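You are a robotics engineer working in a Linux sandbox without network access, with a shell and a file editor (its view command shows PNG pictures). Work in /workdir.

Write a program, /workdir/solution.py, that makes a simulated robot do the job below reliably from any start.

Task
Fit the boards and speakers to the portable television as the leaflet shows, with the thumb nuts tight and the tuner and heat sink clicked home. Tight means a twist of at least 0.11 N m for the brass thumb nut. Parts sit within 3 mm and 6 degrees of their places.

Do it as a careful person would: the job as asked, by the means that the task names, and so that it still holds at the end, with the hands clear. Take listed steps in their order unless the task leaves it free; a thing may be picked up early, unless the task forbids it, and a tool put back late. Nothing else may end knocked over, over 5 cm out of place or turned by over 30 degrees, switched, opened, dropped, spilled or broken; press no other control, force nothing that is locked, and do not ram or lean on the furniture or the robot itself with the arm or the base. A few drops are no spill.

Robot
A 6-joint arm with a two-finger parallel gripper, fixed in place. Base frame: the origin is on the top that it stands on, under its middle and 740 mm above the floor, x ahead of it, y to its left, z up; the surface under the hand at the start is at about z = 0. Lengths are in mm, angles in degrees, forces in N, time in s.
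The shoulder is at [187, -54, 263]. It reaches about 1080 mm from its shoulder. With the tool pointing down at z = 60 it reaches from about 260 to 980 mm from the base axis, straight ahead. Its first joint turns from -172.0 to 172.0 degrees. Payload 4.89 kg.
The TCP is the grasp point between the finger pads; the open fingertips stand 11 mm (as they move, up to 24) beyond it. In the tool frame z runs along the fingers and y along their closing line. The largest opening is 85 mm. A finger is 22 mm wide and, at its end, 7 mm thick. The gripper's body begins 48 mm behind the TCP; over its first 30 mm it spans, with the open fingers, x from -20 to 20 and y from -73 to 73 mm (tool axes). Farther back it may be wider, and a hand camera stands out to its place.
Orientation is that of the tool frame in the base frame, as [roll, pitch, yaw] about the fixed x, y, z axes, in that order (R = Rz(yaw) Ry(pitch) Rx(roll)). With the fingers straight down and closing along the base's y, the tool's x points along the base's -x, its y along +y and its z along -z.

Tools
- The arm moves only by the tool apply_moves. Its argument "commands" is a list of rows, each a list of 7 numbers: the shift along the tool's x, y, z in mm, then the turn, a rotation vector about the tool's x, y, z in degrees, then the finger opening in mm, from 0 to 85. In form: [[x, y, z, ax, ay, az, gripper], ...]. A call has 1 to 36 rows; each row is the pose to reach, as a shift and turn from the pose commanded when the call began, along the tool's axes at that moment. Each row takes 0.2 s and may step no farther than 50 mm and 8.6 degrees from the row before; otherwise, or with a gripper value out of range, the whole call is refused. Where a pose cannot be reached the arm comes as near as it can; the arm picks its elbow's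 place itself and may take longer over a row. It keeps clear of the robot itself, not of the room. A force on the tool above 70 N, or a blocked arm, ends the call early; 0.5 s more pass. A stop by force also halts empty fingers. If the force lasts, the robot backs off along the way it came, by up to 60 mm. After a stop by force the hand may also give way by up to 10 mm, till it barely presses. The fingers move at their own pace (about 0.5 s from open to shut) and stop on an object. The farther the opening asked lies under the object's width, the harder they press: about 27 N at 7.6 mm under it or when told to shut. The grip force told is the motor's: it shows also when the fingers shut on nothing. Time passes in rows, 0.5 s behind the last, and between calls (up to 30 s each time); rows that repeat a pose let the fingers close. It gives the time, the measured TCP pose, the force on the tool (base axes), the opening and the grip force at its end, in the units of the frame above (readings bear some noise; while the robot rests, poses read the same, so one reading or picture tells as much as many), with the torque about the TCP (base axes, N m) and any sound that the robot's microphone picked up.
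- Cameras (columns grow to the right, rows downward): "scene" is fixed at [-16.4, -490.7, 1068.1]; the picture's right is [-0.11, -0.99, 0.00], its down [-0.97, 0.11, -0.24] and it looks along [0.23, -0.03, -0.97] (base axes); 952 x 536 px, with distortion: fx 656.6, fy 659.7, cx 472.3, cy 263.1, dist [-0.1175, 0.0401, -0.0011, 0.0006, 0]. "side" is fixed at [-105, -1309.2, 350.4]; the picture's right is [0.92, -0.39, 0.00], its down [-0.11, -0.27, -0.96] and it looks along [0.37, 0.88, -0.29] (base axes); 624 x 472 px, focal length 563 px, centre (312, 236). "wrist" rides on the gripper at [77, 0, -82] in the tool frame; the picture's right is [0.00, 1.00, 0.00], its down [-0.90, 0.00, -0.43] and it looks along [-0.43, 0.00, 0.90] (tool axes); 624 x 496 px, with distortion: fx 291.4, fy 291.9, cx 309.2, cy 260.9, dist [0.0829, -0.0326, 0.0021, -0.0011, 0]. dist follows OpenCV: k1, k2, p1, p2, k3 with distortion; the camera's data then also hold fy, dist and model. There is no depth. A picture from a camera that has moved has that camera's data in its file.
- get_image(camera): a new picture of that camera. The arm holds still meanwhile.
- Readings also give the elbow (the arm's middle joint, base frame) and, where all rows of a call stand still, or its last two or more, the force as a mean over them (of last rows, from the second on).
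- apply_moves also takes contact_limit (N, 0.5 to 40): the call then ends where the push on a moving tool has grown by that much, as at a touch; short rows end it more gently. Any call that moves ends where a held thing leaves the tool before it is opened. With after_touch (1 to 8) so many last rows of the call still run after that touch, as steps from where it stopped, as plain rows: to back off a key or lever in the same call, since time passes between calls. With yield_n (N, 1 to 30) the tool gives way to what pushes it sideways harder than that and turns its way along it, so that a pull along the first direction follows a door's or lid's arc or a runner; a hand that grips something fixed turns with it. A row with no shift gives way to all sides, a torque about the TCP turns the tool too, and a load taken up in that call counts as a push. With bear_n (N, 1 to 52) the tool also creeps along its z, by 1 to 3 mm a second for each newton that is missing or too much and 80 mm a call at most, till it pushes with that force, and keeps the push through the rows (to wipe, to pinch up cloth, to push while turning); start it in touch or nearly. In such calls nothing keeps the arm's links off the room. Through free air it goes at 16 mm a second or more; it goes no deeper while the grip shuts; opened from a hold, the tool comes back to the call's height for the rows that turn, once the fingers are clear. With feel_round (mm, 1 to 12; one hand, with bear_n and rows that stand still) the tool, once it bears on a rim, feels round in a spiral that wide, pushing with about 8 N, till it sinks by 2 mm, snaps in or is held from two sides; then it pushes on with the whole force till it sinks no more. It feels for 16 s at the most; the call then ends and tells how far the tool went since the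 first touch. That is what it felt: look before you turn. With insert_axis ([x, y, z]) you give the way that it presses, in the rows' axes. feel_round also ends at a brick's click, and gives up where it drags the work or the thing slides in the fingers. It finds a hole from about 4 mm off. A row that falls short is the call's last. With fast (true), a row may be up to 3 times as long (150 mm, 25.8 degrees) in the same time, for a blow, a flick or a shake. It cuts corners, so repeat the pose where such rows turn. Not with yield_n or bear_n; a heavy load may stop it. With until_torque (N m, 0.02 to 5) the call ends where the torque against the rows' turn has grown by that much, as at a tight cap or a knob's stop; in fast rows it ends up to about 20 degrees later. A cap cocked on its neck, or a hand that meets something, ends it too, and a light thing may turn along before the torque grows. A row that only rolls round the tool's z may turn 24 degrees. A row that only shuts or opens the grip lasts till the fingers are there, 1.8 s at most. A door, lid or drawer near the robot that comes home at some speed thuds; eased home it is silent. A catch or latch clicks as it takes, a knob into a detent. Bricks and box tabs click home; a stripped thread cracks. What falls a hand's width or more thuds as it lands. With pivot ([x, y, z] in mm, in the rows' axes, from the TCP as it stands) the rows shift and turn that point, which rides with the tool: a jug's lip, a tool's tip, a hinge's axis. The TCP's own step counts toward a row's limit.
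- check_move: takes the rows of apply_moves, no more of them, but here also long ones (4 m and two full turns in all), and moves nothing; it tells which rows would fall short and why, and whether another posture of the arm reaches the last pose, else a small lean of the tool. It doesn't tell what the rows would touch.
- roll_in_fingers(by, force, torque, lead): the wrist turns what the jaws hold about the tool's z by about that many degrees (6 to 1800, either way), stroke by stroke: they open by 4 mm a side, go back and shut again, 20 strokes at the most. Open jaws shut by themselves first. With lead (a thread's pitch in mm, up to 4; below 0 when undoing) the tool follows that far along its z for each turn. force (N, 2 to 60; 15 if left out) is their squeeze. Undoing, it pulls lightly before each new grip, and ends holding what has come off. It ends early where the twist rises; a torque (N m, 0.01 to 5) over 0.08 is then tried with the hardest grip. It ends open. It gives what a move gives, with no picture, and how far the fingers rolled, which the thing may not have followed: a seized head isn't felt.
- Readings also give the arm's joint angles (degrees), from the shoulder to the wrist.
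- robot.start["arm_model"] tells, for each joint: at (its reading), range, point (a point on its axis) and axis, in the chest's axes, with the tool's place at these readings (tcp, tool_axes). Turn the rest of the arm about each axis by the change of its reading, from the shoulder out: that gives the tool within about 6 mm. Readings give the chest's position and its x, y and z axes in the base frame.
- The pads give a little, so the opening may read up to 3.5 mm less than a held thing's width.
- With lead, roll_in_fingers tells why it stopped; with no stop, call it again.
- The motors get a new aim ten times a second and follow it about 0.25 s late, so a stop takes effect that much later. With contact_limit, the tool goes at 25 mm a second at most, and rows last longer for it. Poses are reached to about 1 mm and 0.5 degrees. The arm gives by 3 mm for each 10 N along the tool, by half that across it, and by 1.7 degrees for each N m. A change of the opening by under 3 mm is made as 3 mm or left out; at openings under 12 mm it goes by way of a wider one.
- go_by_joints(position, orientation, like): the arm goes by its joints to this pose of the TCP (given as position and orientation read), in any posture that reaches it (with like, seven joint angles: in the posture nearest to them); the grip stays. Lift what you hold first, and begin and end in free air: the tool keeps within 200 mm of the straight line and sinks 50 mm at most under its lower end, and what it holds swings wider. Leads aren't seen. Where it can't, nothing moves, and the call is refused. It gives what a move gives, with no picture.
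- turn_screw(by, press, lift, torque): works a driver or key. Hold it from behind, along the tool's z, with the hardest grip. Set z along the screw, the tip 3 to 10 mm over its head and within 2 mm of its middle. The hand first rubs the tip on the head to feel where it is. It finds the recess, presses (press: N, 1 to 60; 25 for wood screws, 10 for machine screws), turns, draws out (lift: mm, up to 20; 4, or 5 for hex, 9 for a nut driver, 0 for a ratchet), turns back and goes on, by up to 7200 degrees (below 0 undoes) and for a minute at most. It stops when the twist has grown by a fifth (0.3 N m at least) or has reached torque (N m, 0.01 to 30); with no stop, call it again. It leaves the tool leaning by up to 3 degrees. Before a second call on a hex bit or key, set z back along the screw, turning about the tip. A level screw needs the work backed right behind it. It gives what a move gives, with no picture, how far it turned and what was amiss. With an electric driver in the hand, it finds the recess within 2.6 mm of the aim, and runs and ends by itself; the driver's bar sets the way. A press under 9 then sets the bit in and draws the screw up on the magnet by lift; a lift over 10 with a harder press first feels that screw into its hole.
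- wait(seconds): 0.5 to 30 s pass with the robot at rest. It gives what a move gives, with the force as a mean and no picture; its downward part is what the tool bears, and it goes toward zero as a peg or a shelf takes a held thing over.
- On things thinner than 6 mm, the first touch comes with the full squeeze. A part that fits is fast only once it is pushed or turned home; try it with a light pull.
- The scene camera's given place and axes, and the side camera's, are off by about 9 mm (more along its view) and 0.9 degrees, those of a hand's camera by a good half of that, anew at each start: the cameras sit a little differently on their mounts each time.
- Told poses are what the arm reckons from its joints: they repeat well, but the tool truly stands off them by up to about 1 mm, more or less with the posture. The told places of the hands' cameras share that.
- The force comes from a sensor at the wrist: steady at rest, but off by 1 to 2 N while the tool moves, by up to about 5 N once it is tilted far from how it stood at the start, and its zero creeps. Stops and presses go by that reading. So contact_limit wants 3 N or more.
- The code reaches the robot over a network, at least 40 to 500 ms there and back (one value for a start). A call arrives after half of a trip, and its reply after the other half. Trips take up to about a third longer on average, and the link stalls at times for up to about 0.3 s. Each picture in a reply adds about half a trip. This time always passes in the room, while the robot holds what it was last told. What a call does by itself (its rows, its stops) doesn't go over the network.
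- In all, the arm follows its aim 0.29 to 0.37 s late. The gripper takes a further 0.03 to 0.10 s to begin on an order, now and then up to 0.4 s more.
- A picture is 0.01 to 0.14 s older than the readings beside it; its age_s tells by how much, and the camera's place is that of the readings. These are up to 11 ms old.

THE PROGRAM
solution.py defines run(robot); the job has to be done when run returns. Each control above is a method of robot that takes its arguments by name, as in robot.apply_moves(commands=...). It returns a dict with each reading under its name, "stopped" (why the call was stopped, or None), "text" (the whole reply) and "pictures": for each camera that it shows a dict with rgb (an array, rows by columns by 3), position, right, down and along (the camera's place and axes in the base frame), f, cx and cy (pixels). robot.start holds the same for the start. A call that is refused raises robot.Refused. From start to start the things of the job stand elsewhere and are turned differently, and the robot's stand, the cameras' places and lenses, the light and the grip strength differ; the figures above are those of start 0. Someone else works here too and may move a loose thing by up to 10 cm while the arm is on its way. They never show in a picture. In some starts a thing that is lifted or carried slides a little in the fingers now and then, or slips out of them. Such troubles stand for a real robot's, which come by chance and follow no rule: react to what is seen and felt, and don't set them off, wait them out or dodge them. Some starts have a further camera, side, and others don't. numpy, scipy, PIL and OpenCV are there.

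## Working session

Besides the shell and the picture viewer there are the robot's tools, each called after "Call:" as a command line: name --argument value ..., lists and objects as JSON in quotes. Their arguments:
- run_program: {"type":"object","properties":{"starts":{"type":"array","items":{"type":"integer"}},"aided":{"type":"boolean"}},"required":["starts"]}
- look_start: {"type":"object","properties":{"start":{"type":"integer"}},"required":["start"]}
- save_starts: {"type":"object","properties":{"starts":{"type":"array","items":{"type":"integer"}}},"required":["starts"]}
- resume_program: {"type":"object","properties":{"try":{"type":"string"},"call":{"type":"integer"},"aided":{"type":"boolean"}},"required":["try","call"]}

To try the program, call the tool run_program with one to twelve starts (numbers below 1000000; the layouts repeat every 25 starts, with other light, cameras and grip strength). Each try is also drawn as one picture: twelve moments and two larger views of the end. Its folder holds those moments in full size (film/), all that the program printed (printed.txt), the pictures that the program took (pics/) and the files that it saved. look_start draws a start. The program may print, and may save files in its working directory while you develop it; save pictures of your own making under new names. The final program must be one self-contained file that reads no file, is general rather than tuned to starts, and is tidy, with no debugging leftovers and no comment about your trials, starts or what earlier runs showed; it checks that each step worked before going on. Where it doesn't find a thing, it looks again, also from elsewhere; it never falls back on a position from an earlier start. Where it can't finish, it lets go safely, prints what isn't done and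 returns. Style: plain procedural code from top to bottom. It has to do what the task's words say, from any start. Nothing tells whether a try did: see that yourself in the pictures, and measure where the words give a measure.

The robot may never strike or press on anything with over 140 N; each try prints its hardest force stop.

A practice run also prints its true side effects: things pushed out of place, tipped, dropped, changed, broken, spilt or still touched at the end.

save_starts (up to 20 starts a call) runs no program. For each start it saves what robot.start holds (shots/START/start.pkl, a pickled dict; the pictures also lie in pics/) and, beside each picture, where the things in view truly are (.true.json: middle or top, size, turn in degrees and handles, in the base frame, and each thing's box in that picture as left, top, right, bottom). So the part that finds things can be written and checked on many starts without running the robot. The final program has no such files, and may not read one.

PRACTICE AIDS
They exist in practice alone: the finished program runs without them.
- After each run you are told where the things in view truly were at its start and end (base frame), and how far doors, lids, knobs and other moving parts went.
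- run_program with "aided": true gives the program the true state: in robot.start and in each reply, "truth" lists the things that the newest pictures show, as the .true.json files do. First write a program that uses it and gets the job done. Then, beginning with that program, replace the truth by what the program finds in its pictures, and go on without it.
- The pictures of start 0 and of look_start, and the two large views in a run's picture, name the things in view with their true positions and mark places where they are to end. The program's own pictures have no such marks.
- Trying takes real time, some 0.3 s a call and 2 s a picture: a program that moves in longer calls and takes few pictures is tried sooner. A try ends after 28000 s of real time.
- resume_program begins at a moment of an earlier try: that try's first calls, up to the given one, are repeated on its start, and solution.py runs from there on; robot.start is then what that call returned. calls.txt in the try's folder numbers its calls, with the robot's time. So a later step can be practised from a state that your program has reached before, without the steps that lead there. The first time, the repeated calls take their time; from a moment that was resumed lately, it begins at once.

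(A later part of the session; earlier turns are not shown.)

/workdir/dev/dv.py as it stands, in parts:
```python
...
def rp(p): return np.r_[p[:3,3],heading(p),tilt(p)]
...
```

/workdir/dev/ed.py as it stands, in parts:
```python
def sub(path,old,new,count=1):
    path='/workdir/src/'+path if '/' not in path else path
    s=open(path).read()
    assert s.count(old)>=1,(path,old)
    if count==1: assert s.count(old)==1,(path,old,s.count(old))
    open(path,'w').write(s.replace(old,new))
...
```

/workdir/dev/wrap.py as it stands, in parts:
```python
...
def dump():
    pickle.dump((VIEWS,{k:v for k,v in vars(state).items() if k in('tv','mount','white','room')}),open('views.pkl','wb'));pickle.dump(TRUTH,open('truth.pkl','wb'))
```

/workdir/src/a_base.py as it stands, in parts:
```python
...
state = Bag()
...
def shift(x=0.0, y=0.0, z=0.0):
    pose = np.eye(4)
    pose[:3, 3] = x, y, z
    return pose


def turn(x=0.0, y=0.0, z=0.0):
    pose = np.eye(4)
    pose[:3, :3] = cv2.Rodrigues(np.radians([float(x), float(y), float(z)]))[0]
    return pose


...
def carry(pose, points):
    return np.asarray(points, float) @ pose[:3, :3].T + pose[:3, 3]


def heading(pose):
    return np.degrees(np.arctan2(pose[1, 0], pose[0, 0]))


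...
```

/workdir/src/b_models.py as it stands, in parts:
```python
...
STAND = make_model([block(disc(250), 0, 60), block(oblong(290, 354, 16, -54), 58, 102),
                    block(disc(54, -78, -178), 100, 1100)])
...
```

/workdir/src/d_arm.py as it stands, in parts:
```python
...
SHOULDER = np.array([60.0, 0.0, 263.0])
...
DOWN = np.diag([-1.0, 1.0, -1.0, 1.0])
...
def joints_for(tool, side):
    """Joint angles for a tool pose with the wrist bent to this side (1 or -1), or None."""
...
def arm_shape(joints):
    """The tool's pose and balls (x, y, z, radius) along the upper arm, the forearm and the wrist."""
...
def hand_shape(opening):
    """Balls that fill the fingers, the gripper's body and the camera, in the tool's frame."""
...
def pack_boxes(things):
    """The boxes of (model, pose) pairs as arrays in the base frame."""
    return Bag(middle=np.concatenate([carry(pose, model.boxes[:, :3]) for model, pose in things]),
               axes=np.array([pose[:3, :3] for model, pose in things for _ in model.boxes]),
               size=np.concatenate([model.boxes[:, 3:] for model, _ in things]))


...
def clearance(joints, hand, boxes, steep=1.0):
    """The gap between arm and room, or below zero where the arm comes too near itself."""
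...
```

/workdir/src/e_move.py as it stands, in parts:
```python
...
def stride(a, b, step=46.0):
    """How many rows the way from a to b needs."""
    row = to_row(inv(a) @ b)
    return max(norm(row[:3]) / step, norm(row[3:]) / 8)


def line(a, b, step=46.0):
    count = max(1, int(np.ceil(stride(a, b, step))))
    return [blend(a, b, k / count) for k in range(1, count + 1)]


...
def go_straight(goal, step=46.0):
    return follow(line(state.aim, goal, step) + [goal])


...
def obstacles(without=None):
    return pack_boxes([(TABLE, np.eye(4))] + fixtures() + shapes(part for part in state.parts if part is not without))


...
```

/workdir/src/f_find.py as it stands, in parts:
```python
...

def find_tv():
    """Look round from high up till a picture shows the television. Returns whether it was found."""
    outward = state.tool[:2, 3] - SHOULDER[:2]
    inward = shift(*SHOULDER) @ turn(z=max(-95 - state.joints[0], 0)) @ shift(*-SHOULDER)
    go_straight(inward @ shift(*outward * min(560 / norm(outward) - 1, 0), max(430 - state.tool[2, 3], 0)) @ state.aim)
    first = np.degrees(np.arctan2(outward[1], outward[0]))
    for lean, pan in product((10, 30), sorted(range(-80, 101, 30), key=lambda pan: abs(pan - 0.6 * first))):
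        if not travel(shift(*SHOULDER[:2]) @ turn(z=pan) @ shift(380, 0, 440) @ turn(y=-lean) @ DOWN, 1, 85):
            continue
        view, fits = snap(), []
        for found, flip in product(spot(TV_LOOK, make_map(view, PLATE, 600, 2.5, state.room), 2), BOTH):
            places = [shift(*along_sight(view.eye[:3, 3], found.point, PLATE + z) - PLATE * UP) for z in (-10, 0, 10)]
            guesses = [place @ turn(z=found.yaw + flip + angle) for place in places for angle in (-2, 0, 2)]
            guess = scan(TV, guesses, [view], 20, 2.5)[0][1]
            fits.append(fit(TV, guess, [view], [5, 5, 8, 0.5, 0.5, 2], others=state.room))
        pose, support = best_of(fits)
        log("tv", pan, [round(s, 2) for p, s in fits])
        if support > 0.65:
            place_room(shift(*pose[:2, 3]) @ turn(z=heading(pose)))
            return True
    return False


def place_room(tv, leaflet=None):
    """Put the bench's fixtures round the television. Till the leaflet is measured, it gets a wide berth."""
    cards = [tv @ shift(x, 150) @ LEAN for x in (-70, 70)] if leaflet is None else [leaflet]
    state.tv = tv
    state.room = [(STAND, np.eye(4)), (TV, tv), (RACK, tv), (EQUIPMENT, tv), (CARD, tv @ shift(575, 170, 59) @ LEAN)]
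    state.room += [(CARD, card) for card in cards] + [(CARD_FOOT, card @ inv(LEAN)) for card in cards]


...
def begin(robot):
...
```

```bash
cd /workdir; cat > /tmp/t1.py <<'E'
exec(open('/workdir/dev/dv.py').read())
for n in (0,7,20,21,381):
    s=pickle.load(open(f'/workdir/shots/{n}/start.pkl','rb'))
    class R: start=s
    begin(R)
    print(n,state.joints,joints_for(state.tool,1),s['elbow'],s['chest position'] if 'chest position' in s else list(s))
    boxes=obstacles();hand=hand_shape(85)
    tool,upper,fore,wrist=arm_shape(state.joints)
    st=pack_boxes([(STAND,np.eye(4))])
    post=np.array([-78,-178])
    print(' clear',clearance(state.joints,hand,boxes),'upper-post',(norm(upper[:,:2]-post,axis=1)-upper[:,3]-27).min(),'fore-post',(norm(fore[:,:2]-post,axis=1)-fore[:,3]-27).min())
    outward = state.tool[:2, 3] - SHOULDER[:2]
    inward = shift(*SHOULDER) @ turn(z=max(-95 - state.joints[0], 0)) @ shift(*-SHOULDER)
    g=inward @ shift(*outward * min(560 / norm(outward) - 1, 0), max(430 - state.tool[2, 3], 0)) @ state.aim
    for p in line(state.aim,g):
        j=joints_for(p,1);tool,upper,fore,wrist=arm_shape(j);print('   ',p[:3,3],j,clearance(j,hand,boxes),(norm(fore[:,:2]-post,axis=1)-fore[:,3]-27).min())
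E
python3 /tmp/t1.py
```

```text
0 [-112.9   13.5   88.4  102.    90.  -112.9] [-112.82   13.54   88.38  101.92   90.   -112.92] [28.1, -94.1, 676.1] [-0.1, 0.0, 263.0]
 clear -25.679392759362628 upper-post 138.22877258467668 fore-post -0.6793927593626279
    [  -6.94 -582.28  368.56] [-109.72   11.51   88.61  100.12   90.   -113.4 ] -14.386357969778771 10.613642030221214
    [  29.22 -575.35  383.92] [-106.46    9.82   88.37   98.19   90.   -113.72] -3.009804535423001 21.990195464576985
    [  65.38 -568.43  399.28] [-103.04    8.5    87.66   96.16   90.   -113.88] 9.276164731304917 34.2761647313049
    [ 101.53 -561.51  414.64] [ -99.49    7.57   86.48   94.05   90.   -113.91] 21.779626833712868 46.779626833712854
    [ 137.69 -554.58  430.  ] [ -95.82    7.04   84.83   91.87   90.   -113.82] 34.29629505088836 59.29629505088836
7 [-113.8    9.7   94.4  104.1   90.  -113.8] [-113.73    9.72   94.38  104.1    90.   -113.73] [37.8, -68.1, 681.9] [0.0, 0.1, 262.9]
 clear -29.954601191348104 upper-post 138.22877258467668 fore-post -4.954601191348111
    [  -3.04 -557.92  361.52] [-110.2     8.34   93.44  101.77   90.   -113.96] -15.744975122614349 9.255024877385651
    [  33.82 -556.84  378.64] [-106.55    7.36   92.01   99.37   90.   -114.07] -2.182370045650174 22.817629954349826
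    [  70.68 -555.76  395.76] [-102.8     6.82   90.1    96.92   90.   -114.08] 10.873644424375769 35.87364442437577
    [ 107.53 -554.68  412.88] [ -98.98    6.71   87.71   94.42   90.   -114.02] 23.67132887408853 48.67132887408853
    [ 144.39 -553.6   430.  ] [ -95.12    7.04   84.83   91.87   90.   -113.92] 36.64454595319336 61.64454595319336
20 [-112.8   12.8  101.7  114.4   90.1 -112.8] [-112.71   12.79  101.64  114.43   90.   -112.81] [29.9, -88.9, 677.9] [0.1, -0.2, 263.0]
 clear -26.45716209184596 upper-post 138.22877258467668 fore-post -1.457162091845973
    [  -0.54 -558.76  299.42] [-109.92   10.77  100.01  110.78   90.   -112.99] -15.901639653735444 9.098360346264542
    [  28.52 -557.72  325.53] [-107.06    9.16   97.9   107.07   90.   -113.09] -5.023575806811735 19.97642419318825
    [  57.58 -556.67  351.65] [-104.12    7.97   95.33  103.31   90.   -113.12] 5.771897777436536 30.771897777436536
    [  86.65 -555.63  377.77] [-101.14    7.22   92.3    99.52   90.   -113.11] 16.254684243120295 41.254684243120295
    [ 115.71 -554.59  403.88] [ -98.12    6.91   88.81   95.71   90.   -113.06] 26.500777582649462 51.50077758264946
    [ 144.77 -553.55  430.  ] [ -95.09    7.04   84.83   91.87   90.   -112.99] 36.77669724446574 61.77669724446574
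21 [-113.9   43.9   59.   103.    90.  -113.8] [-113.82   43.93   58.97  102.9    90.   -113.82] [-52.9, -271.9, 568.8] [0.1, -0.0, 263.1]
 clear -20.47675583027825 upper-post 115.10048128336302 fore-post 4.523244169721735
    [-105.07 -741.73  260.76] [-112.66   38.88   64.55  103.43   90.   -114.76] -35.78418215829248 -10.78418215829251
    [ -78.54 -718.77  281.91] [-111.42   34.12   69.29  103.41   90.   -115.62] -44.08201102106298 -19.08201102106301
    [ -52.   -695.8   303.07] [-110.06   29.59   73.3   102.9    90.   -116.36] -42.29773502088564 -17.29773502088564
    [ -25.47 -672.84  324.22] [-108.59   25.27   76.66  101.94   90.   -116.99] -31.13393230338704 -6.133932303387027
    [   1.06 -649.87  345.38] [-106.99   21.16   79.42  100.58   90.   -117.49] -22.256936571638988 2.743063428361012
    [  27.59 -626.91  366.53] [-105.24   17.25   81.6    98.86   90.   -117.84] -11.925313627884435 13.074686372115565
    [  54.12 -603.94  387.69] [-103.33   13.58   83.22   96.8    90.   -118.03] 0.008258501185565592 25.008258501185566
    [  80.66 -580.97  408.84] [-101.24   10.16   84.3    94.46   90.   -118.04] 15.09260478136153 40.092604781361544
    [ 107.19 -558.01  430.  ] [ -98.96    7.04   84.83   91.87   90.   -117.86] 23.634132998995554 48.634132998995554
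381 [-116.9   43.4   54.4   97.8   90.  -116.9] [-116.82   43.35   54.51   97.86   90.   -116.92] [-66.1, -264.1, 572.1] [-0.2, 0.1, 262.9]
 clear -31.5624053058564 upper-post 103.74919545465204 fore-post -6.56240530585643
    [-141.73 -734.36  293.47] [-115.46   38.17   60.88   99.05   90.   -117.99] -48.347553276739134 -23.347553276739163
    [-110.67 -712.32  310.53] [-113.98   33.36   66.25   99.61   90.   -118.94] -55.411834771699034 -30.41183477169905
    [ -79.6  -690.28  327.6 ] [-112.36   28.84   70.8    99.64   90.   -119.76] -50.01037680163331 -25.010376801633313
    [ -48.54 -668.24  344.67] [-110.6    24.58   74.64   99.22   90.   -120.43] -38.37524905382146 -13.375249053821477
    [ -17.47 -646.2   361.73] [-108.67   20.55   77.84   98.39   90.   -120.94] -26.415118813244447 -1.4151188132444474
    [  13.59 -624.16  378.8 ] [-106.57   16.76   80.44   97.2    90.   -121.27] -15.928458729397747 9.071541270602253
    [  44.66 -602.12  395.87] [-104.27   13.23   82.46   95.69   90.   -121.4 ] -1.8095266006697273 23.190473399330287
    [  75.73 -580.08  412.93] [-101.75    9.98   83.92   93.9    90.   -121.31] 14.53558205771128 39.535582057711295
    [ 106.79 -558.04  430.  ] [ -99.      7.04   84.83   91.87   90.   -121.  ] 23.495603997399428 48.49560399739943
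```

View /workdir/shots/381/pics/000_scene.png

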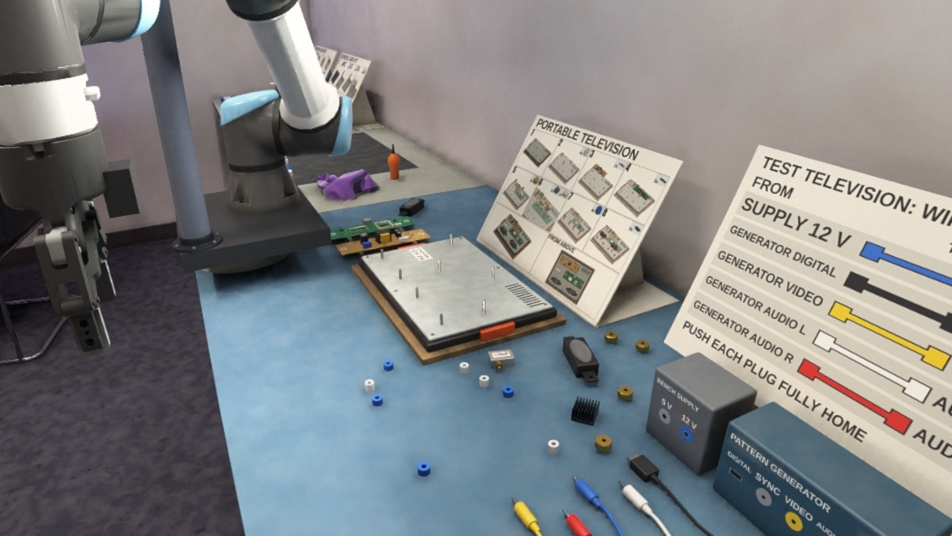

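View /workdir/shots/381/pics/000_side.png

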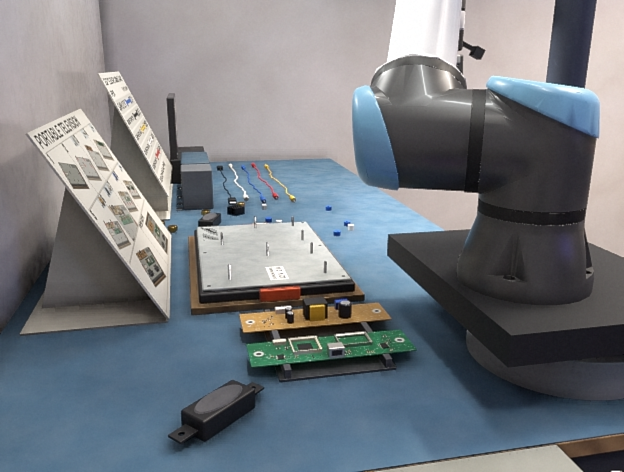

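```bash
cd /workdir; cat > /tmp/t1.py <<'E'
exec(open('/workdir/dev/dv.py').read())
seen={}
for d in sorted(glob.glob('/workdir/runs/*_start*')):
    n=int(d.split('start')[-1].split('_')[0])
    f=d+'/pics/000_wrist.json'
    if os.path.exists(f) and os.path.exists(d+'/views.pkl') and os.path.exists(d+'/state_0.pkl'):
        c=json.load(open(f));S=pickle.load(open(d+'/views.pkl','rb'))[1]
        seen[n]=(np.array(c['position'])+[77,0,-82],S.get('tv'),S.get('room'))
for n in sorted(seen,key=lambda n:(n%25,n)):
    p,tv,room=seen[n]
    if tv is not None: print(n%25,n,np.round(p),np.round(rp(tv)),np.round(carry(inv(tv),p)))
pickle.dump(seen,open('/tmp/seen.pkl','wb'))
E
python3 /tmp/t1.py
```

```text
0 200 [  54. -492.  326.] [ 267. -441.    0.  -90.    0.] [  51. -213.  326.]
0 225 [ 350. -288.  268.] [ 267. -440.    0.  -91.    0.] [-154.   81.  268.]
0 275 [  81. -443.  305.] [ 268. -440.    0.  -90.    0.] [   4. -187.  305.]
0 375 [ 374. -352.  279.] [ 266. -439.    0.  -90.    0.] [-88. 108. 279.]
1 226 [ 336. -320.  275.] [500. -52.   0. -45.   0.] [  74. -305.  275.]
1 276 [503.  69. 276.] [499. -52.   0. -46.   0.] [-84.  87. 276.]
1 301 [627.  44. 316.] [500. -52.   0. -45.   0.] [ 23. 158. 316.]
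1 376 [ 374. -239.  365.] [501. -52.   0. -46.   0.] [  45. -222.  365.]
2 202 [ 541. -328.  336.] [ 317. -390.    0.  -90.    0.] [-63. 223. 336.]
2 227 [ 327. -412.  342.] [ 317. -390.    0.  -90.    0.] [ 22.   9. 342.]
2 352 [ -41. -560.  334.] [ 318. -390.    0.  -90.    0.] [ 169. -360.  334.]
3 228 [  80. -546.  332.] [ 316. -390.    0.  -90.    0.] [ 156. -237.  332.]
3 353 [ 112. -600.  287.] [ 317. -390.    0.  -90.    0.] [ 211. -204.  287.]
4 204 [   3. -586.  356.] [ 267. -290.    0.  -90.    0.] [ 298. -262.  356.]
4 229 [ 324. -414.  312.] [ 267. -290.    0.  -90.    0.] [124.  57. 312.]
4 304 [ 342. -406.  329.] [ 267. -290.    0.  -90.    0.] [115.  75. 329.]
4 379 [ 412. -454.  316.] [ 267. -290.    0.  -90.    0.] [165. 145. 316.]
5 230 [  28. -528.  296.] [ 267. -290.    0.  -90.    0.] [ 240. -237.  296.]
5 305 [ -82. -771.  329.] [ 267. -289.    0.  -90.    0.] [ 482. -348.  329.]
5 330 [ 492. -131.  276.] [ 267. -289.    0.  -90.    0.] [-157.  226.  276.]
5 380 [ 322. -499.  357.] [ 267. -290.    0.  -91.    0.] [208.  58. 357.]
6 231 [ 250. -445.  299.] [ 317. -390.    0.  -90.    0.] [ 54. -67. 299.]
6 281 [ 473. -204.  316.] [ 317. -390.    0.  -90.    0.] [-187.  154.  316.]
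7 232 [-150. -761.  260.] [ 317. -389.    0.  -90.    0.] [ 370. -468.  260.]
7 357 [ -26. -558.  360.] [ 317. -389.    0.  -90.    0.] [ 171. -343.  360.]
8 333 [ 271. -474.  363.] [ 267. -440.    0.  -90.    0.] [ 34.   4. 363.]
8 383 [ 418. -369.  271.] [ 267. -440.    0.  -91.    0.] [-73. 150. 271.]
9 334 [ 424. -107.  364.] [ 318. -440.    0.  -90.    0.] [-332.  107.  364.]
9 384 [ 218. -545.  288.] [ 317. -440.    0.  -91.    0.] [107. -97. 288.]
10 335 [ 341. -439.  276.] [ 317. -440.    0.  -89.    0.] [ -1.  25. 276.]
10 360 [ 150. -412.  336.] [ 317. -440.    0.  -90.    0.] [ -28. -167.  336.]
10 385 [ 457. -193.  279.] [ 317. -440.    0.  -90.    0.] [-248.  140.  279.]
11 336 [ 544. -205.  295.] [ 610. -317.    0. -180.    0.] [  66. -112.  295.]
11 361 [ 296. -354.  337.] [ 611. -317.    0. -180.    0.] [314.  37. 337.]
11 386 [ 170. -486.  344.] [ 610. -318.    0. -180.    0.] [440. 168. 344.]
12 287 [ 510. -216.  346.] [ 710. -317.    0.  180.    0.] [ 200. -101.  346.]
12 312 [ 192. -582.  331.] [ 711. -317.    0. -180.    0.] [519. 264. 331.]
12 362 [ 157. -445.  350.] [ 710. -317.    0. -180.    0.] [552. 128. 350.]
12 387 [ 490. -114.  293.] [ 710. -317.    0.  180.    0.] [ 220. -202.  293.]
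13 338 [ -39. -560.  345.] [ 317. -440.    0.  -90.    0.] [ 120. -356.  345.]
13 363 [ 358. -290.  359.] [ 316. -440.    0.  -90.    0.] [-150.   42.  359.]
13 388 [ 484. -201.  348.] [ 317. -440.    0.  -90.    0.] [-238.  169.  348.]
14 214 [ 428. -290.  340.] [359.  90.   0. -45.   0.] [ 317. -220.  340.]
14 364 [516. 300. 341.] [359.  90.   0. -45.   0.] [-37. 260. 341.]
15 340 [582. 171. 308.] [500. -52.   0. -45.   0.] [-101.  215.  308.]
16 341 [ 464. -394.  361.] [358.  90.   0. -45.   0.] [ 416. -267.  361.]
17 342 [ 446. -257.  306.] [ 267. -390.    0.  -90.    0.] [-133.  179.  306.]
18 343 [ 437. -290.  334.] [358.  90.   0. -45.   0.] [ 323. -214.  334.]
19 344 [545.  40. 278.] [ 464. -158.    0.  -45.    0.] [-81. 199. 278.]
20 345 [ 550. -313.  286.] [ 266. -440.    0.  -91.    0.] [-131.  282.  286.]
21 346 [ 432. -323.  303.] [ 317. -390.    0.  -90.    0.] [-67. 115. 303.]
22 347 [490.  98. 323.] [500. -52.   0. -45.   0.] [-114.   98.  323.]
23 348 [ 436. -303.  275.] [ 267. -440.    0.  -89.    0.] [-136.  170.  275.]
24 349 [ 270. -456.  344.] [ 317. -440.    0.  -90.    0.] [ 16. -47. 344.]
24 399 [ 452. -208.  362.] [ 317. -441.    0.  -89.    0.] [-232.  137.  362.]
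```

```bash
cd /workdir; cat dev/ed.py; python3 - <<'E'
import sys;sys.path.insert(0,'dev')
from ed import *
sub('f_find','''def find_tv():
    """Look round from high up till a picture shows the television. Returns whether it was found."""
    outward = state.tool[:2, 3] - SHOULDER[:2]
    inward = shift(*SHOULDER) @ turn(z=max(-95 - state.joints[0], 0)) @ shift(*-SHOULDER)
    go_straight(inward @ shift(*outward * min(560 / norm(outward) - 1, 0), max(430 - state.tool[2, 3], 0)) @ state.aim)
    first''','''def come_into_the_open():
    """Swing the elbow away from the post on the robot's stand, then draw the hand in and up."""
    away = max(-92 - state.joints[0], 0)
    if away:
        steps = np.linspace(0, away, 2 + int(away / 2.5))[1:]
        follow(shift(*SHOULDER) @ turn(z=angle) @ shift(*-SHOULDER) @ state.aim for angle in steps)
    outward = state.tool[:2, 3] - SHOULDER[:2]
    go_straight(shift(*outward * min(560 / norm(outward) - 1, 0), max(430 - state.tool[2, 3], 0)) @ state.aim)


def find_tv():
    """Look round from high up till a picture shows the television. Returns whether it was found."""
    come_into_the_open()
    outward = state.tool[:2, 3] - SHOULDER[:2]
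    first''')
E
cat > /tmp/t1.py <<'E'
exec(open('/workdir/dev/dv.py').read())
seen=pickle.load(open('/tmp/seen.pkl','rb'))
rng=np.random.default_rng(0);post=np.array([-78,-178]);hand=hand_shape(85)
rooms={}
for n,(p,tv,room) in seen.items():
    if tv is not None: rooms.setdefault(tuple(np.round(rp(tv)[:2]/20)),(tv,room))
path=[]
def follow(poses,**k):
    poses=list(poses)
    for a,b in zip([state.aim]+poses,poses): assert stride(a,b)<1.08,stride(a,b)
    path.extend(poses);state.aim=state.tool=poses[-1];state.joints=joints_for(state.aim,1);return True
worst=[]
for k in range(3000):
    T=shift(rng.uniform(-220,650),rng.uniform(-800,320),rng.uniform(235,370))@DOWN
    j=joints_for(T,1)
    if j is None or j[0]>-90 or j[0]<-121 or norm(T[:2,3]-SHOULDER[:2])<380: continue
    def pg(j):
        f=arm_shape(j)[2];return (norm(f[:,:2]-post,axis=1)-f[:,3]-27).min()
    if pg(j)<-10: continue
    state.aim=state.tool=T;state.joints=j;path.clear();come_into_the_open()
    js=[joints_for(p,1) for p in path]
    g=min(map(pg,js))-min(pg(j),10)
    cs=[]
    for tv,room in rooms.values():
        if abs(heading(tv)+90)>5: continue
        place_room(tv,room[5][1]);b=pack_boxes(state.room[1:]);cs.append(min(clearance(q,hand,b) for q in js))
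    worst.append((g,min(cs),pg(js[-1]),*T[:3,3]))
w=np.array(worst);print(len(w));print(w[np.argsort(w[:,0])[:5]]);print(w[np.argsort(w[:,1])[:5]]);print(w[np.argsort(w[:,2])[:3]])
E
python3 /tmp/t1.py
```

```text
def sub(path,old,new,count=1):
    path='/workdir/src/'+path if '/' not in path else path
    s=open(path).read()
    assert s.count(old)>=1,(path,old)
    if count==1: assert s.count(old)==1,(path,old,s.count(old))
    open(path,'w').write(s.replace(old,new))
def cut(path,start,end,new):
    path='/workdir/src/'+path if '/' not in path else path
    s=open(path).read();a=s.index(start);b=s.index(end,a) if end else len(s)
    open(path,'w').write(s[:a]+new+s[b:])Traceback (most recent call last):
  File "<stdin>", line 3, in <module>
  File "/workdir/dev/ed.py", line 3, in sub
    s=open(path).read()
      ~~~~^^^^^^
FileNotFoundError: [Errno 2] No such file or directory: '/workdir/src/f_find'
Traceback (most recent call last):
  File "/tmp/t1.py", line 20, in <module>
    state.aim=state.tool=T;state.joints=j;path.clear();come_into_the_open()
                                                       ^^^^^^^^^^^^^^^^^^
NameError: name 'come_into_the_open' is not defined
```

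View /workdir/runs/029_start375/film.png

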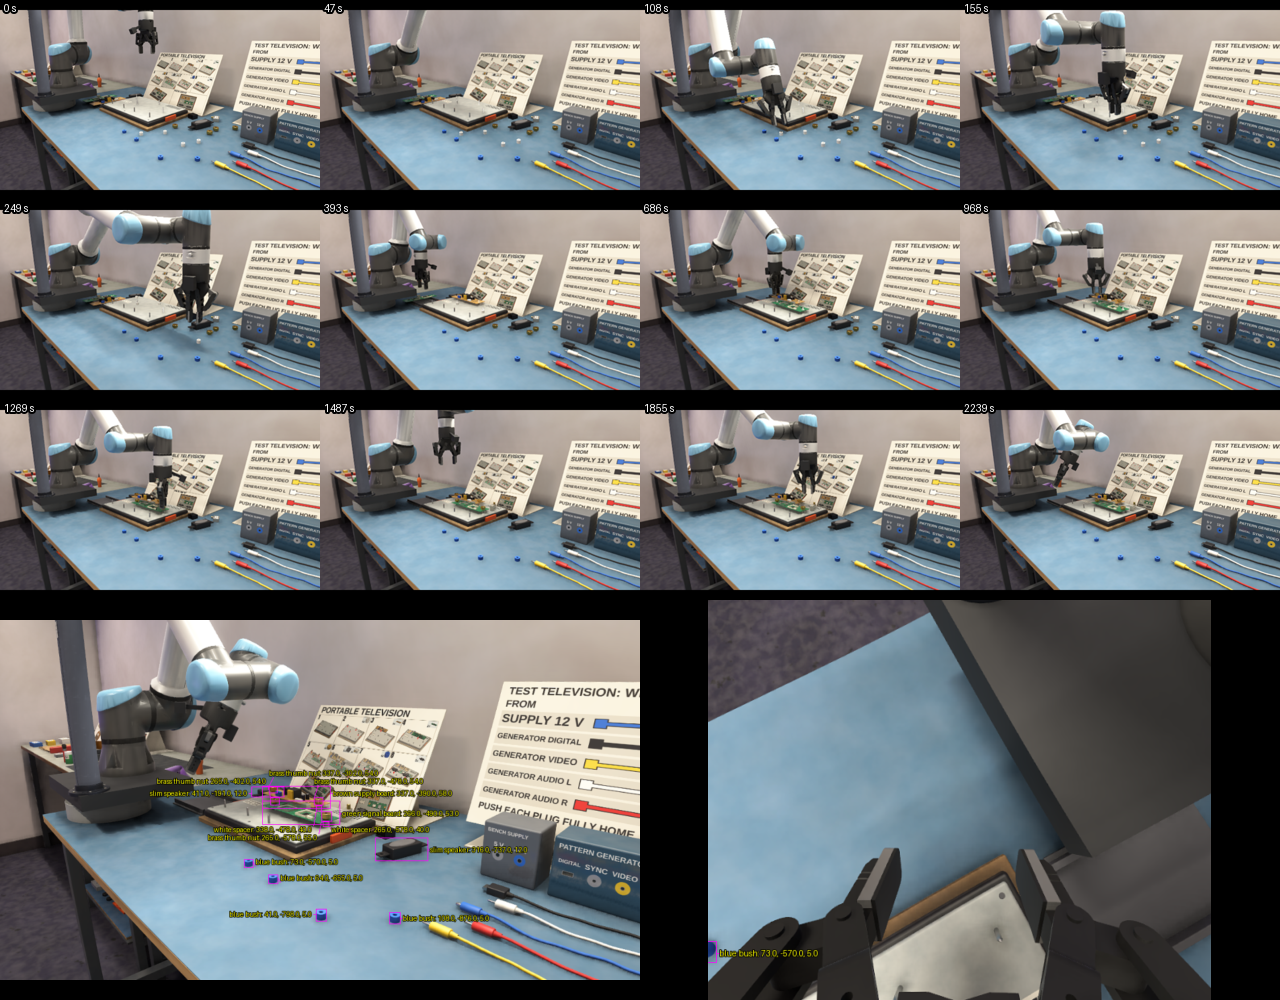

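```bash
cd /workdir; cat src/g_kinds.py src/h_see.py src/i_plan.py
```

```text
# ---------------------------------------------------------------- the kinds of parts

FACES = [np.eye(4), turn(y=90), turn(y=-90), turn(x=90), turn(x=-90), turn(x=180)]
ACROSS = (90, 270)


def pinches(width, floor, x=0.0, y=0.0, yaws=(0,), cost=0.0, leans=(12, 24, 33, 39, 43, 46, 50, 58)):
    """Grips from above across a thing's y (turned by yaw), with the fingertips' lowest corner at the floor."""
    grips = []
    for yaw, lean, (play, tight) in product(yaws, (0, *leans, *np.negative(leans)), ((14, 0), (7, 6))):
        corner = np.sign(lean)
        tips = shift(x, y, floor + 5 * abs(np.sin(np.radians(lean)))) @ turn(z=yaw) @ turn(y=-lean) @ DOWN
        grips.append(Bag(pose=tips @ shift(-6 * corner, 0, -finger_length(width)), width=width, firm=True,
                         opening=min(width + play, 85), release=min(width + play / 3 + 2, 85), shut=width - 9,
                         cost=cost + tight + 0.5 * abs(lean) + 4 * abs(corner)))
    return grips


def skew_pinches(length, width, floor, yaws):
    """Grips askew to a thing's sides, which either turn it square or take it by its corners to a better place."""
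    grips = []
    for yaw in (yaw for yaw in yaws if yaw % 90):
        s, c = np.abs([np.sin(np.radians(yaw)), np.cos(np.radians(yaw))])
        span = min(length * s + width * c, (width + 22 * s) / c)
        for grip in pinches(span, floor, 0, 0, (yaw,), 55, (12, 24, 33, 41, 49)):
            grips.append(Bag(**{**vars(grip), "shut": width - 9, "firm": False}))
    return grips


def edge_pinches(*places):
    return [grip for x in places for grip in pinches(56, -4, x, 0, BOTH, abs(x) / 5)]


def lying(size, face):
    """The pose of a body of this size that lies on a face, with its middle over the origin."""
    return shift(0, 0, np.abs(face[2, :3]) @ size / 2) @ face @ shift(0, 0, -size[2] / 2)


def resting(kind, grip):
    """The best pose in which a grip can set a thing down, the gap that the hand forces under it, and a cost."""
    for rank, face in enumerate(kind.rests):
        if (face @ grip.pose)[2, 2] < -0.45 and abs((face @ grip.pose)[2, 1]) < 0.4:
            pose = lying(kind.size, face)
            drop = max(3 - lowest(pose @ grip.pose, hand_shape(grip.release)), 0)
            return pose, drop, 3 * drop + 150 * (rank > 0) + 30 * rank * (kind is KINDS.tuner)
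    return lying(kind.size, FACES[0]), 0, np.inf


def rescue_grips(size, faces):
    """Grips for a thing that has fallen over."""
    grips = []
    for face in faces:
        length, width, height = np.abs(face[:3, :3]) @ size
        for (across, yaws), floor in product(((width, BOTH), (length, ACROSS)), np.arange(2, 0.7 * height, height / 5)):
            for grip in pinches(across, floor, 0, 0, yaws, 60 + 2 * floor, (20, 33, 45)):
                grips.append(Bag(**{**vars(grip), "pose": inv(lying(size, face)) @ grip.pose}))
    return grips


def make_kind(name, model, size, turns, entry, seat, clear, flips, look, grips):
    """size: its body's box. turns: in how many ways it fits its place. entry: how far it slides on.

    seat: how high over its place it may bear once it has slid on. clear: the least support of a sighting.
    flips: the turns that its outline leaves open.
    """
    board, ring, boxes = size[0] > 100, turns > 2, pack_boxes([(model, np.eye(4))])
    faces = [] if board else FACES[1:3] + FACES[5:] if ring else FACES[1:]
    grips = [grip for grip in grips + rescue_grips(size, faces)
             if gap_to_boxes(place_balls(grip.pose, hand_shape(grip.width + 4)), boxes) > 0.7]
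    rests = [FACES[k] for k in ([0, 4, 2, 1] if model is TUNER else [0, 3, 4] if model is SPEAKER else range(5))]
    if ring:
        lies = [turn(y=angle) for angle in range(0, 181 if model is NUT else 91, 45)]
    else:
        lean = min(1200 / size[0], 30)
        lies = FACES[:1] + faces + [turn(x=20), turn(x=-20), turn(y=lean), turn(y=-lean)]
    return Bag(name=name, model=model, plain=Bag(**{**vars(model), "weight": model.weight ** 0.3}), size=np.array(size),
               radius=norm(model.points[:, :2], axis=1).max(), board=board, ring=ring,
               snaps=model is TUNER or model is SINK, entry=entry, seat=seat, clear=clear, flips=flips, look=look,
               lies=lies, rests=rests, grips=sorted(grips, key=lambda grip: grip.cost),
               spins=[turn(z=angle) for angle in np.arange(turns) * 360 / turns],
               slack=np.array([4, 4, 8 * board, 10 * board, 5 * board, 5 * (not ring)]))


ANY, GREY, DARK = (-3, 3), (-0.13, 0.16), (-0.25, 0.25)
BROWN_TINT, GREEN_TINT = [(0.07, 0.45), (-0.6, -0.15), ANY], [(-0.9, -0.18), (-0.5, 0), ANY]
KINDS = Bag(
    brown=make_kind(
        "brown supply board", BROWN, (200, 56, THICK), 1, 12, 4, 0.72, BOTH,
        make_look([oblong(200, 56)], THICK, 3, range(0, 180, 3), BROWN_TINT),
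        edge_pinches(0, 25, -25, 50, -50) + pinches(30, 12, 0, 0, ACROSS, 25) + pinches(22, 12, 0, 0, BOTH, 25)),
    green=make_kind(
        "green signal board", GREEN, (200, 56, THICK), 1, 12, 4, 0.6, BOTH,
        make_look([oblong(200, 56)], THICK, 3, range(0, 180, 3), GREEN_TINT),
        edge_pinches(23, -23, 50, -50) + pinches(17.5, 4, 0, 21.7, ACROSS, 40) + pinches(13, 7, 0, 21.7, BOTH, 50)),
    speaker=make_kind(
        "slim speaker", SPEAKER, (74, 34, 24), 2, 10, 3.5, 0.45, (0,),
        make_look([oval(62, 28), oblong(74, 34)], 24, 2, range(0, 180, 9), [GREY, GREY, (-2, 0.25)]),
        pinches(34, 8) + pinches(34, 8, 20, cost=20) + pinches(34, 8, -20, cost=20) + pinches(74, 15, 0, 0, (90,), 25)
        + pinches(18, 2, 52, cost=60) + pinches(18, 2, -52, cost=60) + skew_pinches(74, 34, 14, range(-30, 31, 15))),
    tuner=make_kind(
        "tuner", TUNER, (36, 24, 16), 1, 5, 3.4, 0.62, BOTH,
        make_look([oblong(35.7, 23.7)], 16, 2, range(0, 180, 12), [GREY, GREY, (0, 3)]),
        pinches(36, 7, 0, 0, ACROSS) + pinches(24, 7, 9, 0, BOTH, 15) + skew_pinches(36, 24, 7, range(0, 360, 15))),
    sink=make_kind(
        "heat sink", SINK, (30, 30, 18), 2, 5, 3.4, 0.5, (0, 90),
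        make_look([oblong(30, 30)], 18, 2, range(0, 90, 10), [DARK, DARK, (-3, -0.35)]),
        pinches(30, 8, 0, 0, (90,)) + pinches(30, 8, cost=5) + skew_pinches(30, 30, 8, range(0, 180, 15))),
    nut=make_kind(
        "brass thumb nut", NUT, (19.4, 19.4, 14), 24, 10.4, 6.3, 0.78, (0,),
        make_look([disc(19.7)], 14, 1, [0], [(-0.12, 0.45), (-0.9, 0.1), (-0.6, 3)]), pinches(19.4, 6)),
    bush=make_kind(
        "blue bush", BUSH, (15, 15, 10), 24, 20, 5, 0.68, (0,),
        make_look([disc(15)], 10, 1, [0], [(-0.8, -0.28), (0.33, 0.9), ANY]), pinches(15, 2)),
    spacer=make_kind(
        "white spacer", SPACER, (13, 13, 12), 24, 24, 5, 0.72, (0,),
        make_look([disc(13)], 12, 1, [0], [GREY, GREY, (0, 3)]), pinches(13, 2)))


# ---------------------------------------------------------------- finding the parts

def loose(kind):
    return [part for part in state.parts if part.kind is kind]


def tints(view, points):
    """Redness and blueness at points, with 0 for brightness."""
    log = sample(view.log, project(view, points)[None])[0]
    return np.c_[log[:, [0, 2]] - log[:, [1]] - state.white, np.zeros(len(log))]


def right_way_round(kind, view, score, pose):
    """How likely a part is turned this way, by the tuner's brass socket, a nut's collar or the heat sink's fins."""
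    if kind is KINDS.tuner:
        points = carry(pose, [(-8, y, z) for y in (-15, -18, -21) for z in (9, 11)])
        points = points[shown(view, points, [(TUNER_CASE, pose)])]
        return np.mean(tints(view, points) @ [1, -1, 0]) if len(points) else 0.25
    if kind is KINDS.nut:
        return -match(NUT_COLLAR, pose, [view])
    return match(SINK_TOP, pose, [view]) if kind is KINDS.sink else score


def settle(kind, view, found, others):
    """Fit a kind's model to a spotted outline, which may be its top or its foot. Returns its pose and the support."""
    fits = []
    nudges = (-3, 0, 3) if len(kind.look.yaws) > 1 else (0,)
    for rest, level in [(2, THICK), (16, THICK)] if kind.board else [(0, kind.look.height), (0, 3)]:
        place = shift(*along_sight(view.eye[:3, 3], found.point, rest + level) - level * UP)
        groups = [[place @ turn(z=found.yaw + flip + nudge) for nudge in nudges] for flip in kind.flips]
        ranked = [scan(kind.model, guesses, [view], 6 + 4.5 * kind.board, 1.5)[0] for guesses in groups]
        ranked.sort(key=lambda result: -right_way_round(kind, view, *result))
        reaches = (6, 4, 3, 2, 1.5) if kind.board else (3, 2, 1.5)
        fits += [fit(kind.model, pose, [view], kind.slack, reaches, others) for _, pose in ranked[:1 + kind.board]]
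    return best_of(fits)


def in_view(part, view, others, share, slant):
    """Whether at least this share of a part would show, at a slant from straight above of no more than this."""
    sight, points = view.eye[:3, 3] - part.pose[:3, 3], carry(part.pose, part.kind.model.points[::3])
    return norm(sight[:2]) < slant * sight[2] and shown(view, points, others).mean() >= share


def on_a_board(kind, pose, view):
    """Whether a small thing is ringed by a board's colour, as the board's own components are."""
    ring = carry(pose, np.c_[np.r_[disc(2 * kind.radius + 14), disc(2 * kind.radius + 34)], np.full(48, 13)])
    ring = ring[shown(view, ring, fixtures())]
    colours = tints(view, ring) if len(ring) else np.zeros((1, 3))
    return np.mean(np.maximum(likeness(colours, BROWN_TINT), likeness(colours, GREEN_TINT))) > 0.35


def overlap(a, b):
    core = np.array([[*carry(a.pose, a.kind.model.boxes[0, :3]), 5]])
    return gap_to_boxes(core, pack_boxes([(b.kind.model, b.pose)]), 0.3) < 0


def sightings(view):
    """The loose parts that a view shows, the large kinds first."""
    height = view.eye[2, 3]
    flat = make_map(view, 13, 0.9 * height + 20, max(height / 290, 0.8), fixtures())
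    parts = []
    for kind in vars(KINDS).values():
        for found in spot(kind.look, flat, 8 if kind.ring else 4 if kind is KINDS.speaker else 2):
            guess = Bag(kind=kind, pose=shift(*found.point[:2]))
            if any(overlap(guess, other) for other in parts) or kind.radius < 30 and on_a_board(kind, guess.pose, view):
                continue
            others = fixtures() + shapes(parts)
            pose, support = settle(kind, view, found, others)
            part = Bag(kind=kind, pose=pose, support=support, trouble=0)
            clear = support * min(found.score / 0.35 + kind.board, 1) > kind.clear
            if clear and in_view(part, view, others, 0.7, 1.0) and not any(overlap(part, other) for other in parts):
                parts.append(part)
    return parts


def take_stock(view):
    """Bring the list of loose parts up to date with a view."""
    seen, kept = sightings(view), []
    others = fixtures() + shapes(seen)
    for old in state.parts:
        same = [new for new in seen if overlap(old, new) or overlap(new, old)]
        for new in same:
            new.trouble = old.trouble
        plain_sight = in_view(old, view, others, 0.95, 0.65)
        if not same and (not plain_sight or scan(old.kind.plain, [old.pose], [view], 3, 1)[0][0] > 0.22):
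            kept.append(old)
    state.parts = seen + kept


# ---------------------------------------------------------------- finding a part that has fallen

def middle(part):
    return carry(part.pose, part.kind.size * UP / 2)


def ground_under(eye, point):
    """The level of the first broad surface that a line of sight through a point meets."""
    boxes, level = pack_boxes([(TV, state.tv), (RACK, state.tv)] + state.built), 0.0
    for centre, axes, half in zip(boxes.middle, boxes.axes, boxes.size):
        top = centre[2] + half[2]
        local = (along_sight(eye, point, top + 4) - centre) @ axes
        if level < top and half[:2].min() > 12.5 and np.all(np.abs(local[:2]) < half[:2]):
            level = top
    return level


def suspects(kind, view, before, others):
    """Places that have changed to a kind's colour since an earlier picture from the same place, as parts with a score."""
    flat, eye = make_map(view, 8, 1.1 * view.eye[2, 3], 1.2, others), view.eye[:3, 3]
    now, then = (cv2.GaussianBlur(np.log(sample(v.rgb, project(v, flat.points)) + 25), (0, 0), 1.2) for v in (view, before))
    change = norm(now - then - np.median((now - then)[flat.visible > 0.5], axis=0), axis=2)
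    change = np.clip((change - norm(np.gradient(then, axis=(0, 1)), axis=(0, 3))) / 0.1 - 0.7, 0, 1) * (flat.visible > 0.99)
    change = change * (0.2 + likeness(flat.colours, kind.look.colour))
    score = cv2.GaussianBlur(change, (0, 0), 0.45 * kind.radius / flat.pitch)
    peaks = (score > 0.18) & (score == cv2.dilate(score, np.ones((2 * int(kind.radius) + 11,) * 2)))
    found = []
    for point, height in zip(flat.points[peaks], score[peaks]):
        pose = shift(*along_sight(eye, point, ground_under(eye, point) + kind.size[2] / 2) - kind.size * UP / 2)
        nearness = 1 / (1 + apart(pose, state.last_known) / 100)
        found.append(Bag(kind=kind, pose=pose, support=0, trouble=-1, eye=eye, score=height * nearness))
    return found


def come_to_rest(kind, pose):
    """The pose itself, or, where it is nearly so, the pose that lies flat on a face and on the surface beneath."""
    centre = carry(pose, kind.size * UP / 2)
    axis = max(np.r_[pose[:3, :3].T, -pose[:3, :3].T], key=lambda axis: axis[2])
    level = turn(*np.degrees(cross(axis, UP))) @ shift(*-centre) @ pose
    height = ground_under(centre + 100 * UP, centre) + np.abs(level[2, :3]) @ kind.size / 2
    raised = (np.abs(pose[2, :3]) - np.abs(level[2, :3])) @ kind.size
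    if kind.board or raised > 7 or axis[2] < np.cos(np.radians(13)):
        return pose
    return shift(*centre[:2], height if centre[2] < height + 3 else centre[2]) @ level


def stands_out(model, pose, view, point, span):
    """How well colour alone tells a model's silhouette from the rest of a window round a point, from 0 to 1."""
    eye, ticks = view.eye[:3, 3], np.linspace(-span, span, 60)
    beyond = shift(*(point - eye) * (1 + 1.5 * span / norm(point - eye))) @ view.eye
    window = carry(beyond, list(product(ticks, ticks, [0])))
    window = window[shown(view, window)]
    inside = hidden(window, eye, model, pose).astype(float)
    if not 0 < inside.sum() < len(inside):
        return 0.0
    colours = sample(view.log, project(view, window)[None])[0]
    terms = np.c_[colours, colours.mean(1) ** 2, np.ones(len(colours))]
    return 1 - np.var(inside - terms @ np.linalg.lstsq(terms, inside, rcond=None)[0]) / np.var(inside)


def merit(kind, score, pose, views, point):
    """A score of edges, weighed by how a part's silhouette stands out round a point and by the signs of its way up."""
    plain = np.mean([stands_out(kind.model, pose, view, point, 1.3 * kind.radius + 10) for view in views])
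    turned = np.mean([right_way_round(kind, view, 0, pose) for view in views])
    return score * (0.3 + plain) * (1 + 0.3 * np.clip(turned, -1, 1))


def settle_stray(part, views):
    """Fit a part's model near its place in every way that it may lie. Returns the part as it lies, and a score."""
    kind, fits = part.kind, []
    eye, point = getattr(part, "eye", middle(part) + 100 * UP), middle(part)
    ground, grade = ground_under(eye, point), 1 + kind.radius / 60
    starts = [other.pose for other in [part] + loose(kind) if norm(middle(other) - point) < 25]
    for lie in kind.lies:
        rest = lying(kind.size, lie)
        half = carry(rest, kind.size * UP / 2)[2]
        yaws = [0] if kind.ring and abs(lie[2, 2]) > 0.99 else np.arange(0, 360, min(500 / kind.radius, 15))
        guesses = [shift(*along_sight(eye, point, ground + level + half) - half * UP) @ turn(z=yaw) @ rest
                   for level in np.arange(-12 * (ground > 12), 30, 6 * round(grade)) for yaw in yaws]
        ranked = scan(kind.plain, guesses, views, 7 + 0.22 * kind.radius, 1.4 * grade)[:40]
        starts += [pose for _, pose in sorted(ranked, key=lambda result: -merit(kind, *result, views, point))[:3]]
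    for pose in starts:
        pose, support = fit(kind.plain, pose, views, [2, 2, 3, 7, 7, 5 * (not kind.ring)], (3 * grade, 2 * grade, 2, 1.5))
        fits.append((Bag(kind=kind, pose=pose, support=support, trouble=part.trouble), match(kind.plain, pose, views)))
    point = middle(best_of((found, merit(kind, score, found.pose, views, point)) for found, score in fits)[0])
    fits = [(found, merit(kind, score, found.pose, views, point)) for found, score in fits]
    log("stray", kind.name, [(round(tilt(p.pose)), round(float(s), 2)) for p, s in sorted(fits, key=lambda f: -f[1])[:7]], rp(best_of(fits)[0].pose), best_of(fits)[0].support)
    found, score = best_of(fits)
    found.pose = come_to_rest(kind, found.pose)
    return found, score


# ---------------------------------------------------------------- choosing a grip

HOVER, LIFT = 18.0, 8.0


def stances(kind, pose, grip, stand_offs, lift, hand, boxes, sides=(1, -1)):
    """The ways to stand at a part with a grip and at a stand-off from it, with a cost for tight room or blocked sight."""
    def has_exit(tool, away, side):
        laden = np.r_[hand_shape(grip.width), load_shape(kind.model, grip.pose)]
        return ways_up(away, side, hand, boxes) and ways_up(shift(0, 0, lift) @ tool, side, laden, boxes)

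    def blind(tool, away):
        return sum(gap_to_boxes(rod(carry(eye, state.lens_place), tool[:3, 3], 6, 9), boxes) < 0 for eye in (tool, away))

    found, spins = [], kind.spins
    if kind.ring and abs(pose[2, 2]) < 0.94:
        spins = [turn(z=np.degrees(np.arctan2(pose[2, 1], pose[2, 0])) + angle) for angle in BOTH + ACROSS]
    for spin, side in product(spins, sides):
        tool = pose @ spin @ grip.pose
        room = path_gap([tool], side, hand, boxes) if tool[2, 2] < -0.45 else -1
        for k, away in enumerate(stand_offs(tool) if room > 0.8 else ()):
            gap = min(room, path_gap(line(tool, away, 15), side, hand, boxes))
            if gap > 0.8:
                found.append(Bag(spin=spin, pose=tool, away=away, side=side, joints=joints_for(tool, side),
                                 cost=40 * np.exp(-gap / 2.5) + 12 * k + 25 * blind(tool, away),
                                 has_exit=cache(partial(has_exit, tool, away, side))))
            if gap > 8:
                break
    return found


def pick_stances(kind, pose, grip, boxes):
    def stand_offs(tool):
        return tool @ shift(0, 0, -55), tool @ shift(0, 0, -32), shift(0, 0, 32) @ tool

    return stances(kind, pose, grip, stand_offs, LIFT, np.r_[hand_shape(grip.opening), hand_shape(grip.width + 2)], boxes)


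def place_stances(kind, goal, grip, boxes, side):
    """The stances for setting a part down. The wrist cannot change its side while the hand holds something."""
    lift = kind.entry + HOVER
    return stances(kind, goal, grip, lambda tool: [shift(0, 0, lift) @ tool], lift, hand_shape(grip.release), boxes, [side])


def choose_grip(kind, pose, goal, boxes):
    """The cheapest grip that takes a part from a pose and lets it be set at the goal (if there is one), or None."""
    best = None
    for grip in kind.grips:
        cost = grip.cost + (resting(kind, grip)[2] if goal is None else 0 if grip.firm else np.inf)
        if id(grip) in state.spurned or cost + 8 >= (best.cost if best else np.inf):
            continue
        picks = pick_stances(kind, pose, grip, boxes)
        if goal is None:
            pairs = [(pick, pick) for pick in picks]
        else:
            places = {side: place_stances(kind, goal, grip, boxes, side) for side in {pick.side for pick in picks}}
            pairs = [(pick, place) for pick in picks for place in places[pick.side]]
        plans = [Bag(grip=grip, pick=pick, place=place, cost=cost + pick.cost + place.cost
                     + effort(pick.joints, state.joints) + 2 * effort(place.joints, pick.joints)) for pick, place in pairs]
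        plans = sorted(plans + [best] * bool(best), key=lambda plan: plan.cost)
        best = next((plan for plan in plans if plan.pick.has_exit() and plan.place.has_exit()), None)
    return best


def make_plan(part, goal):
    """A grip that brings the part to the goal, or else any grip, with which it can be put in a better place."""
    boxes = obstacles(part)
    return choose_grip(part.kind, part.pose, goal, boxes) or choose_grip(part.kind, part.pose, None, boxes)


def spare_places(kind):
    """Free places on the table where the arm works well, the best first."""
    boxes, places = pack_boxes(fixtures() + shapes(state.parts)), []
    for x, y, yaw in product(range(-480, 481, 40), range(-280, 121, 40), range(0, 360, 45)):
        place = state.tv @ shift(x, y) @ turn(z=yaw)
        room = gap_to_boxes(place_balls(place, load_shape(kind.model, np.eye(4))), boxes, 0.3)
        if room > 13:
            places.append((abs(norm(place[:2, 3] - SHOULDER[:2]) - 520) - 4 * min(room, 50), len(places), place))
    return [place for *_, place in sorted(places)]
```

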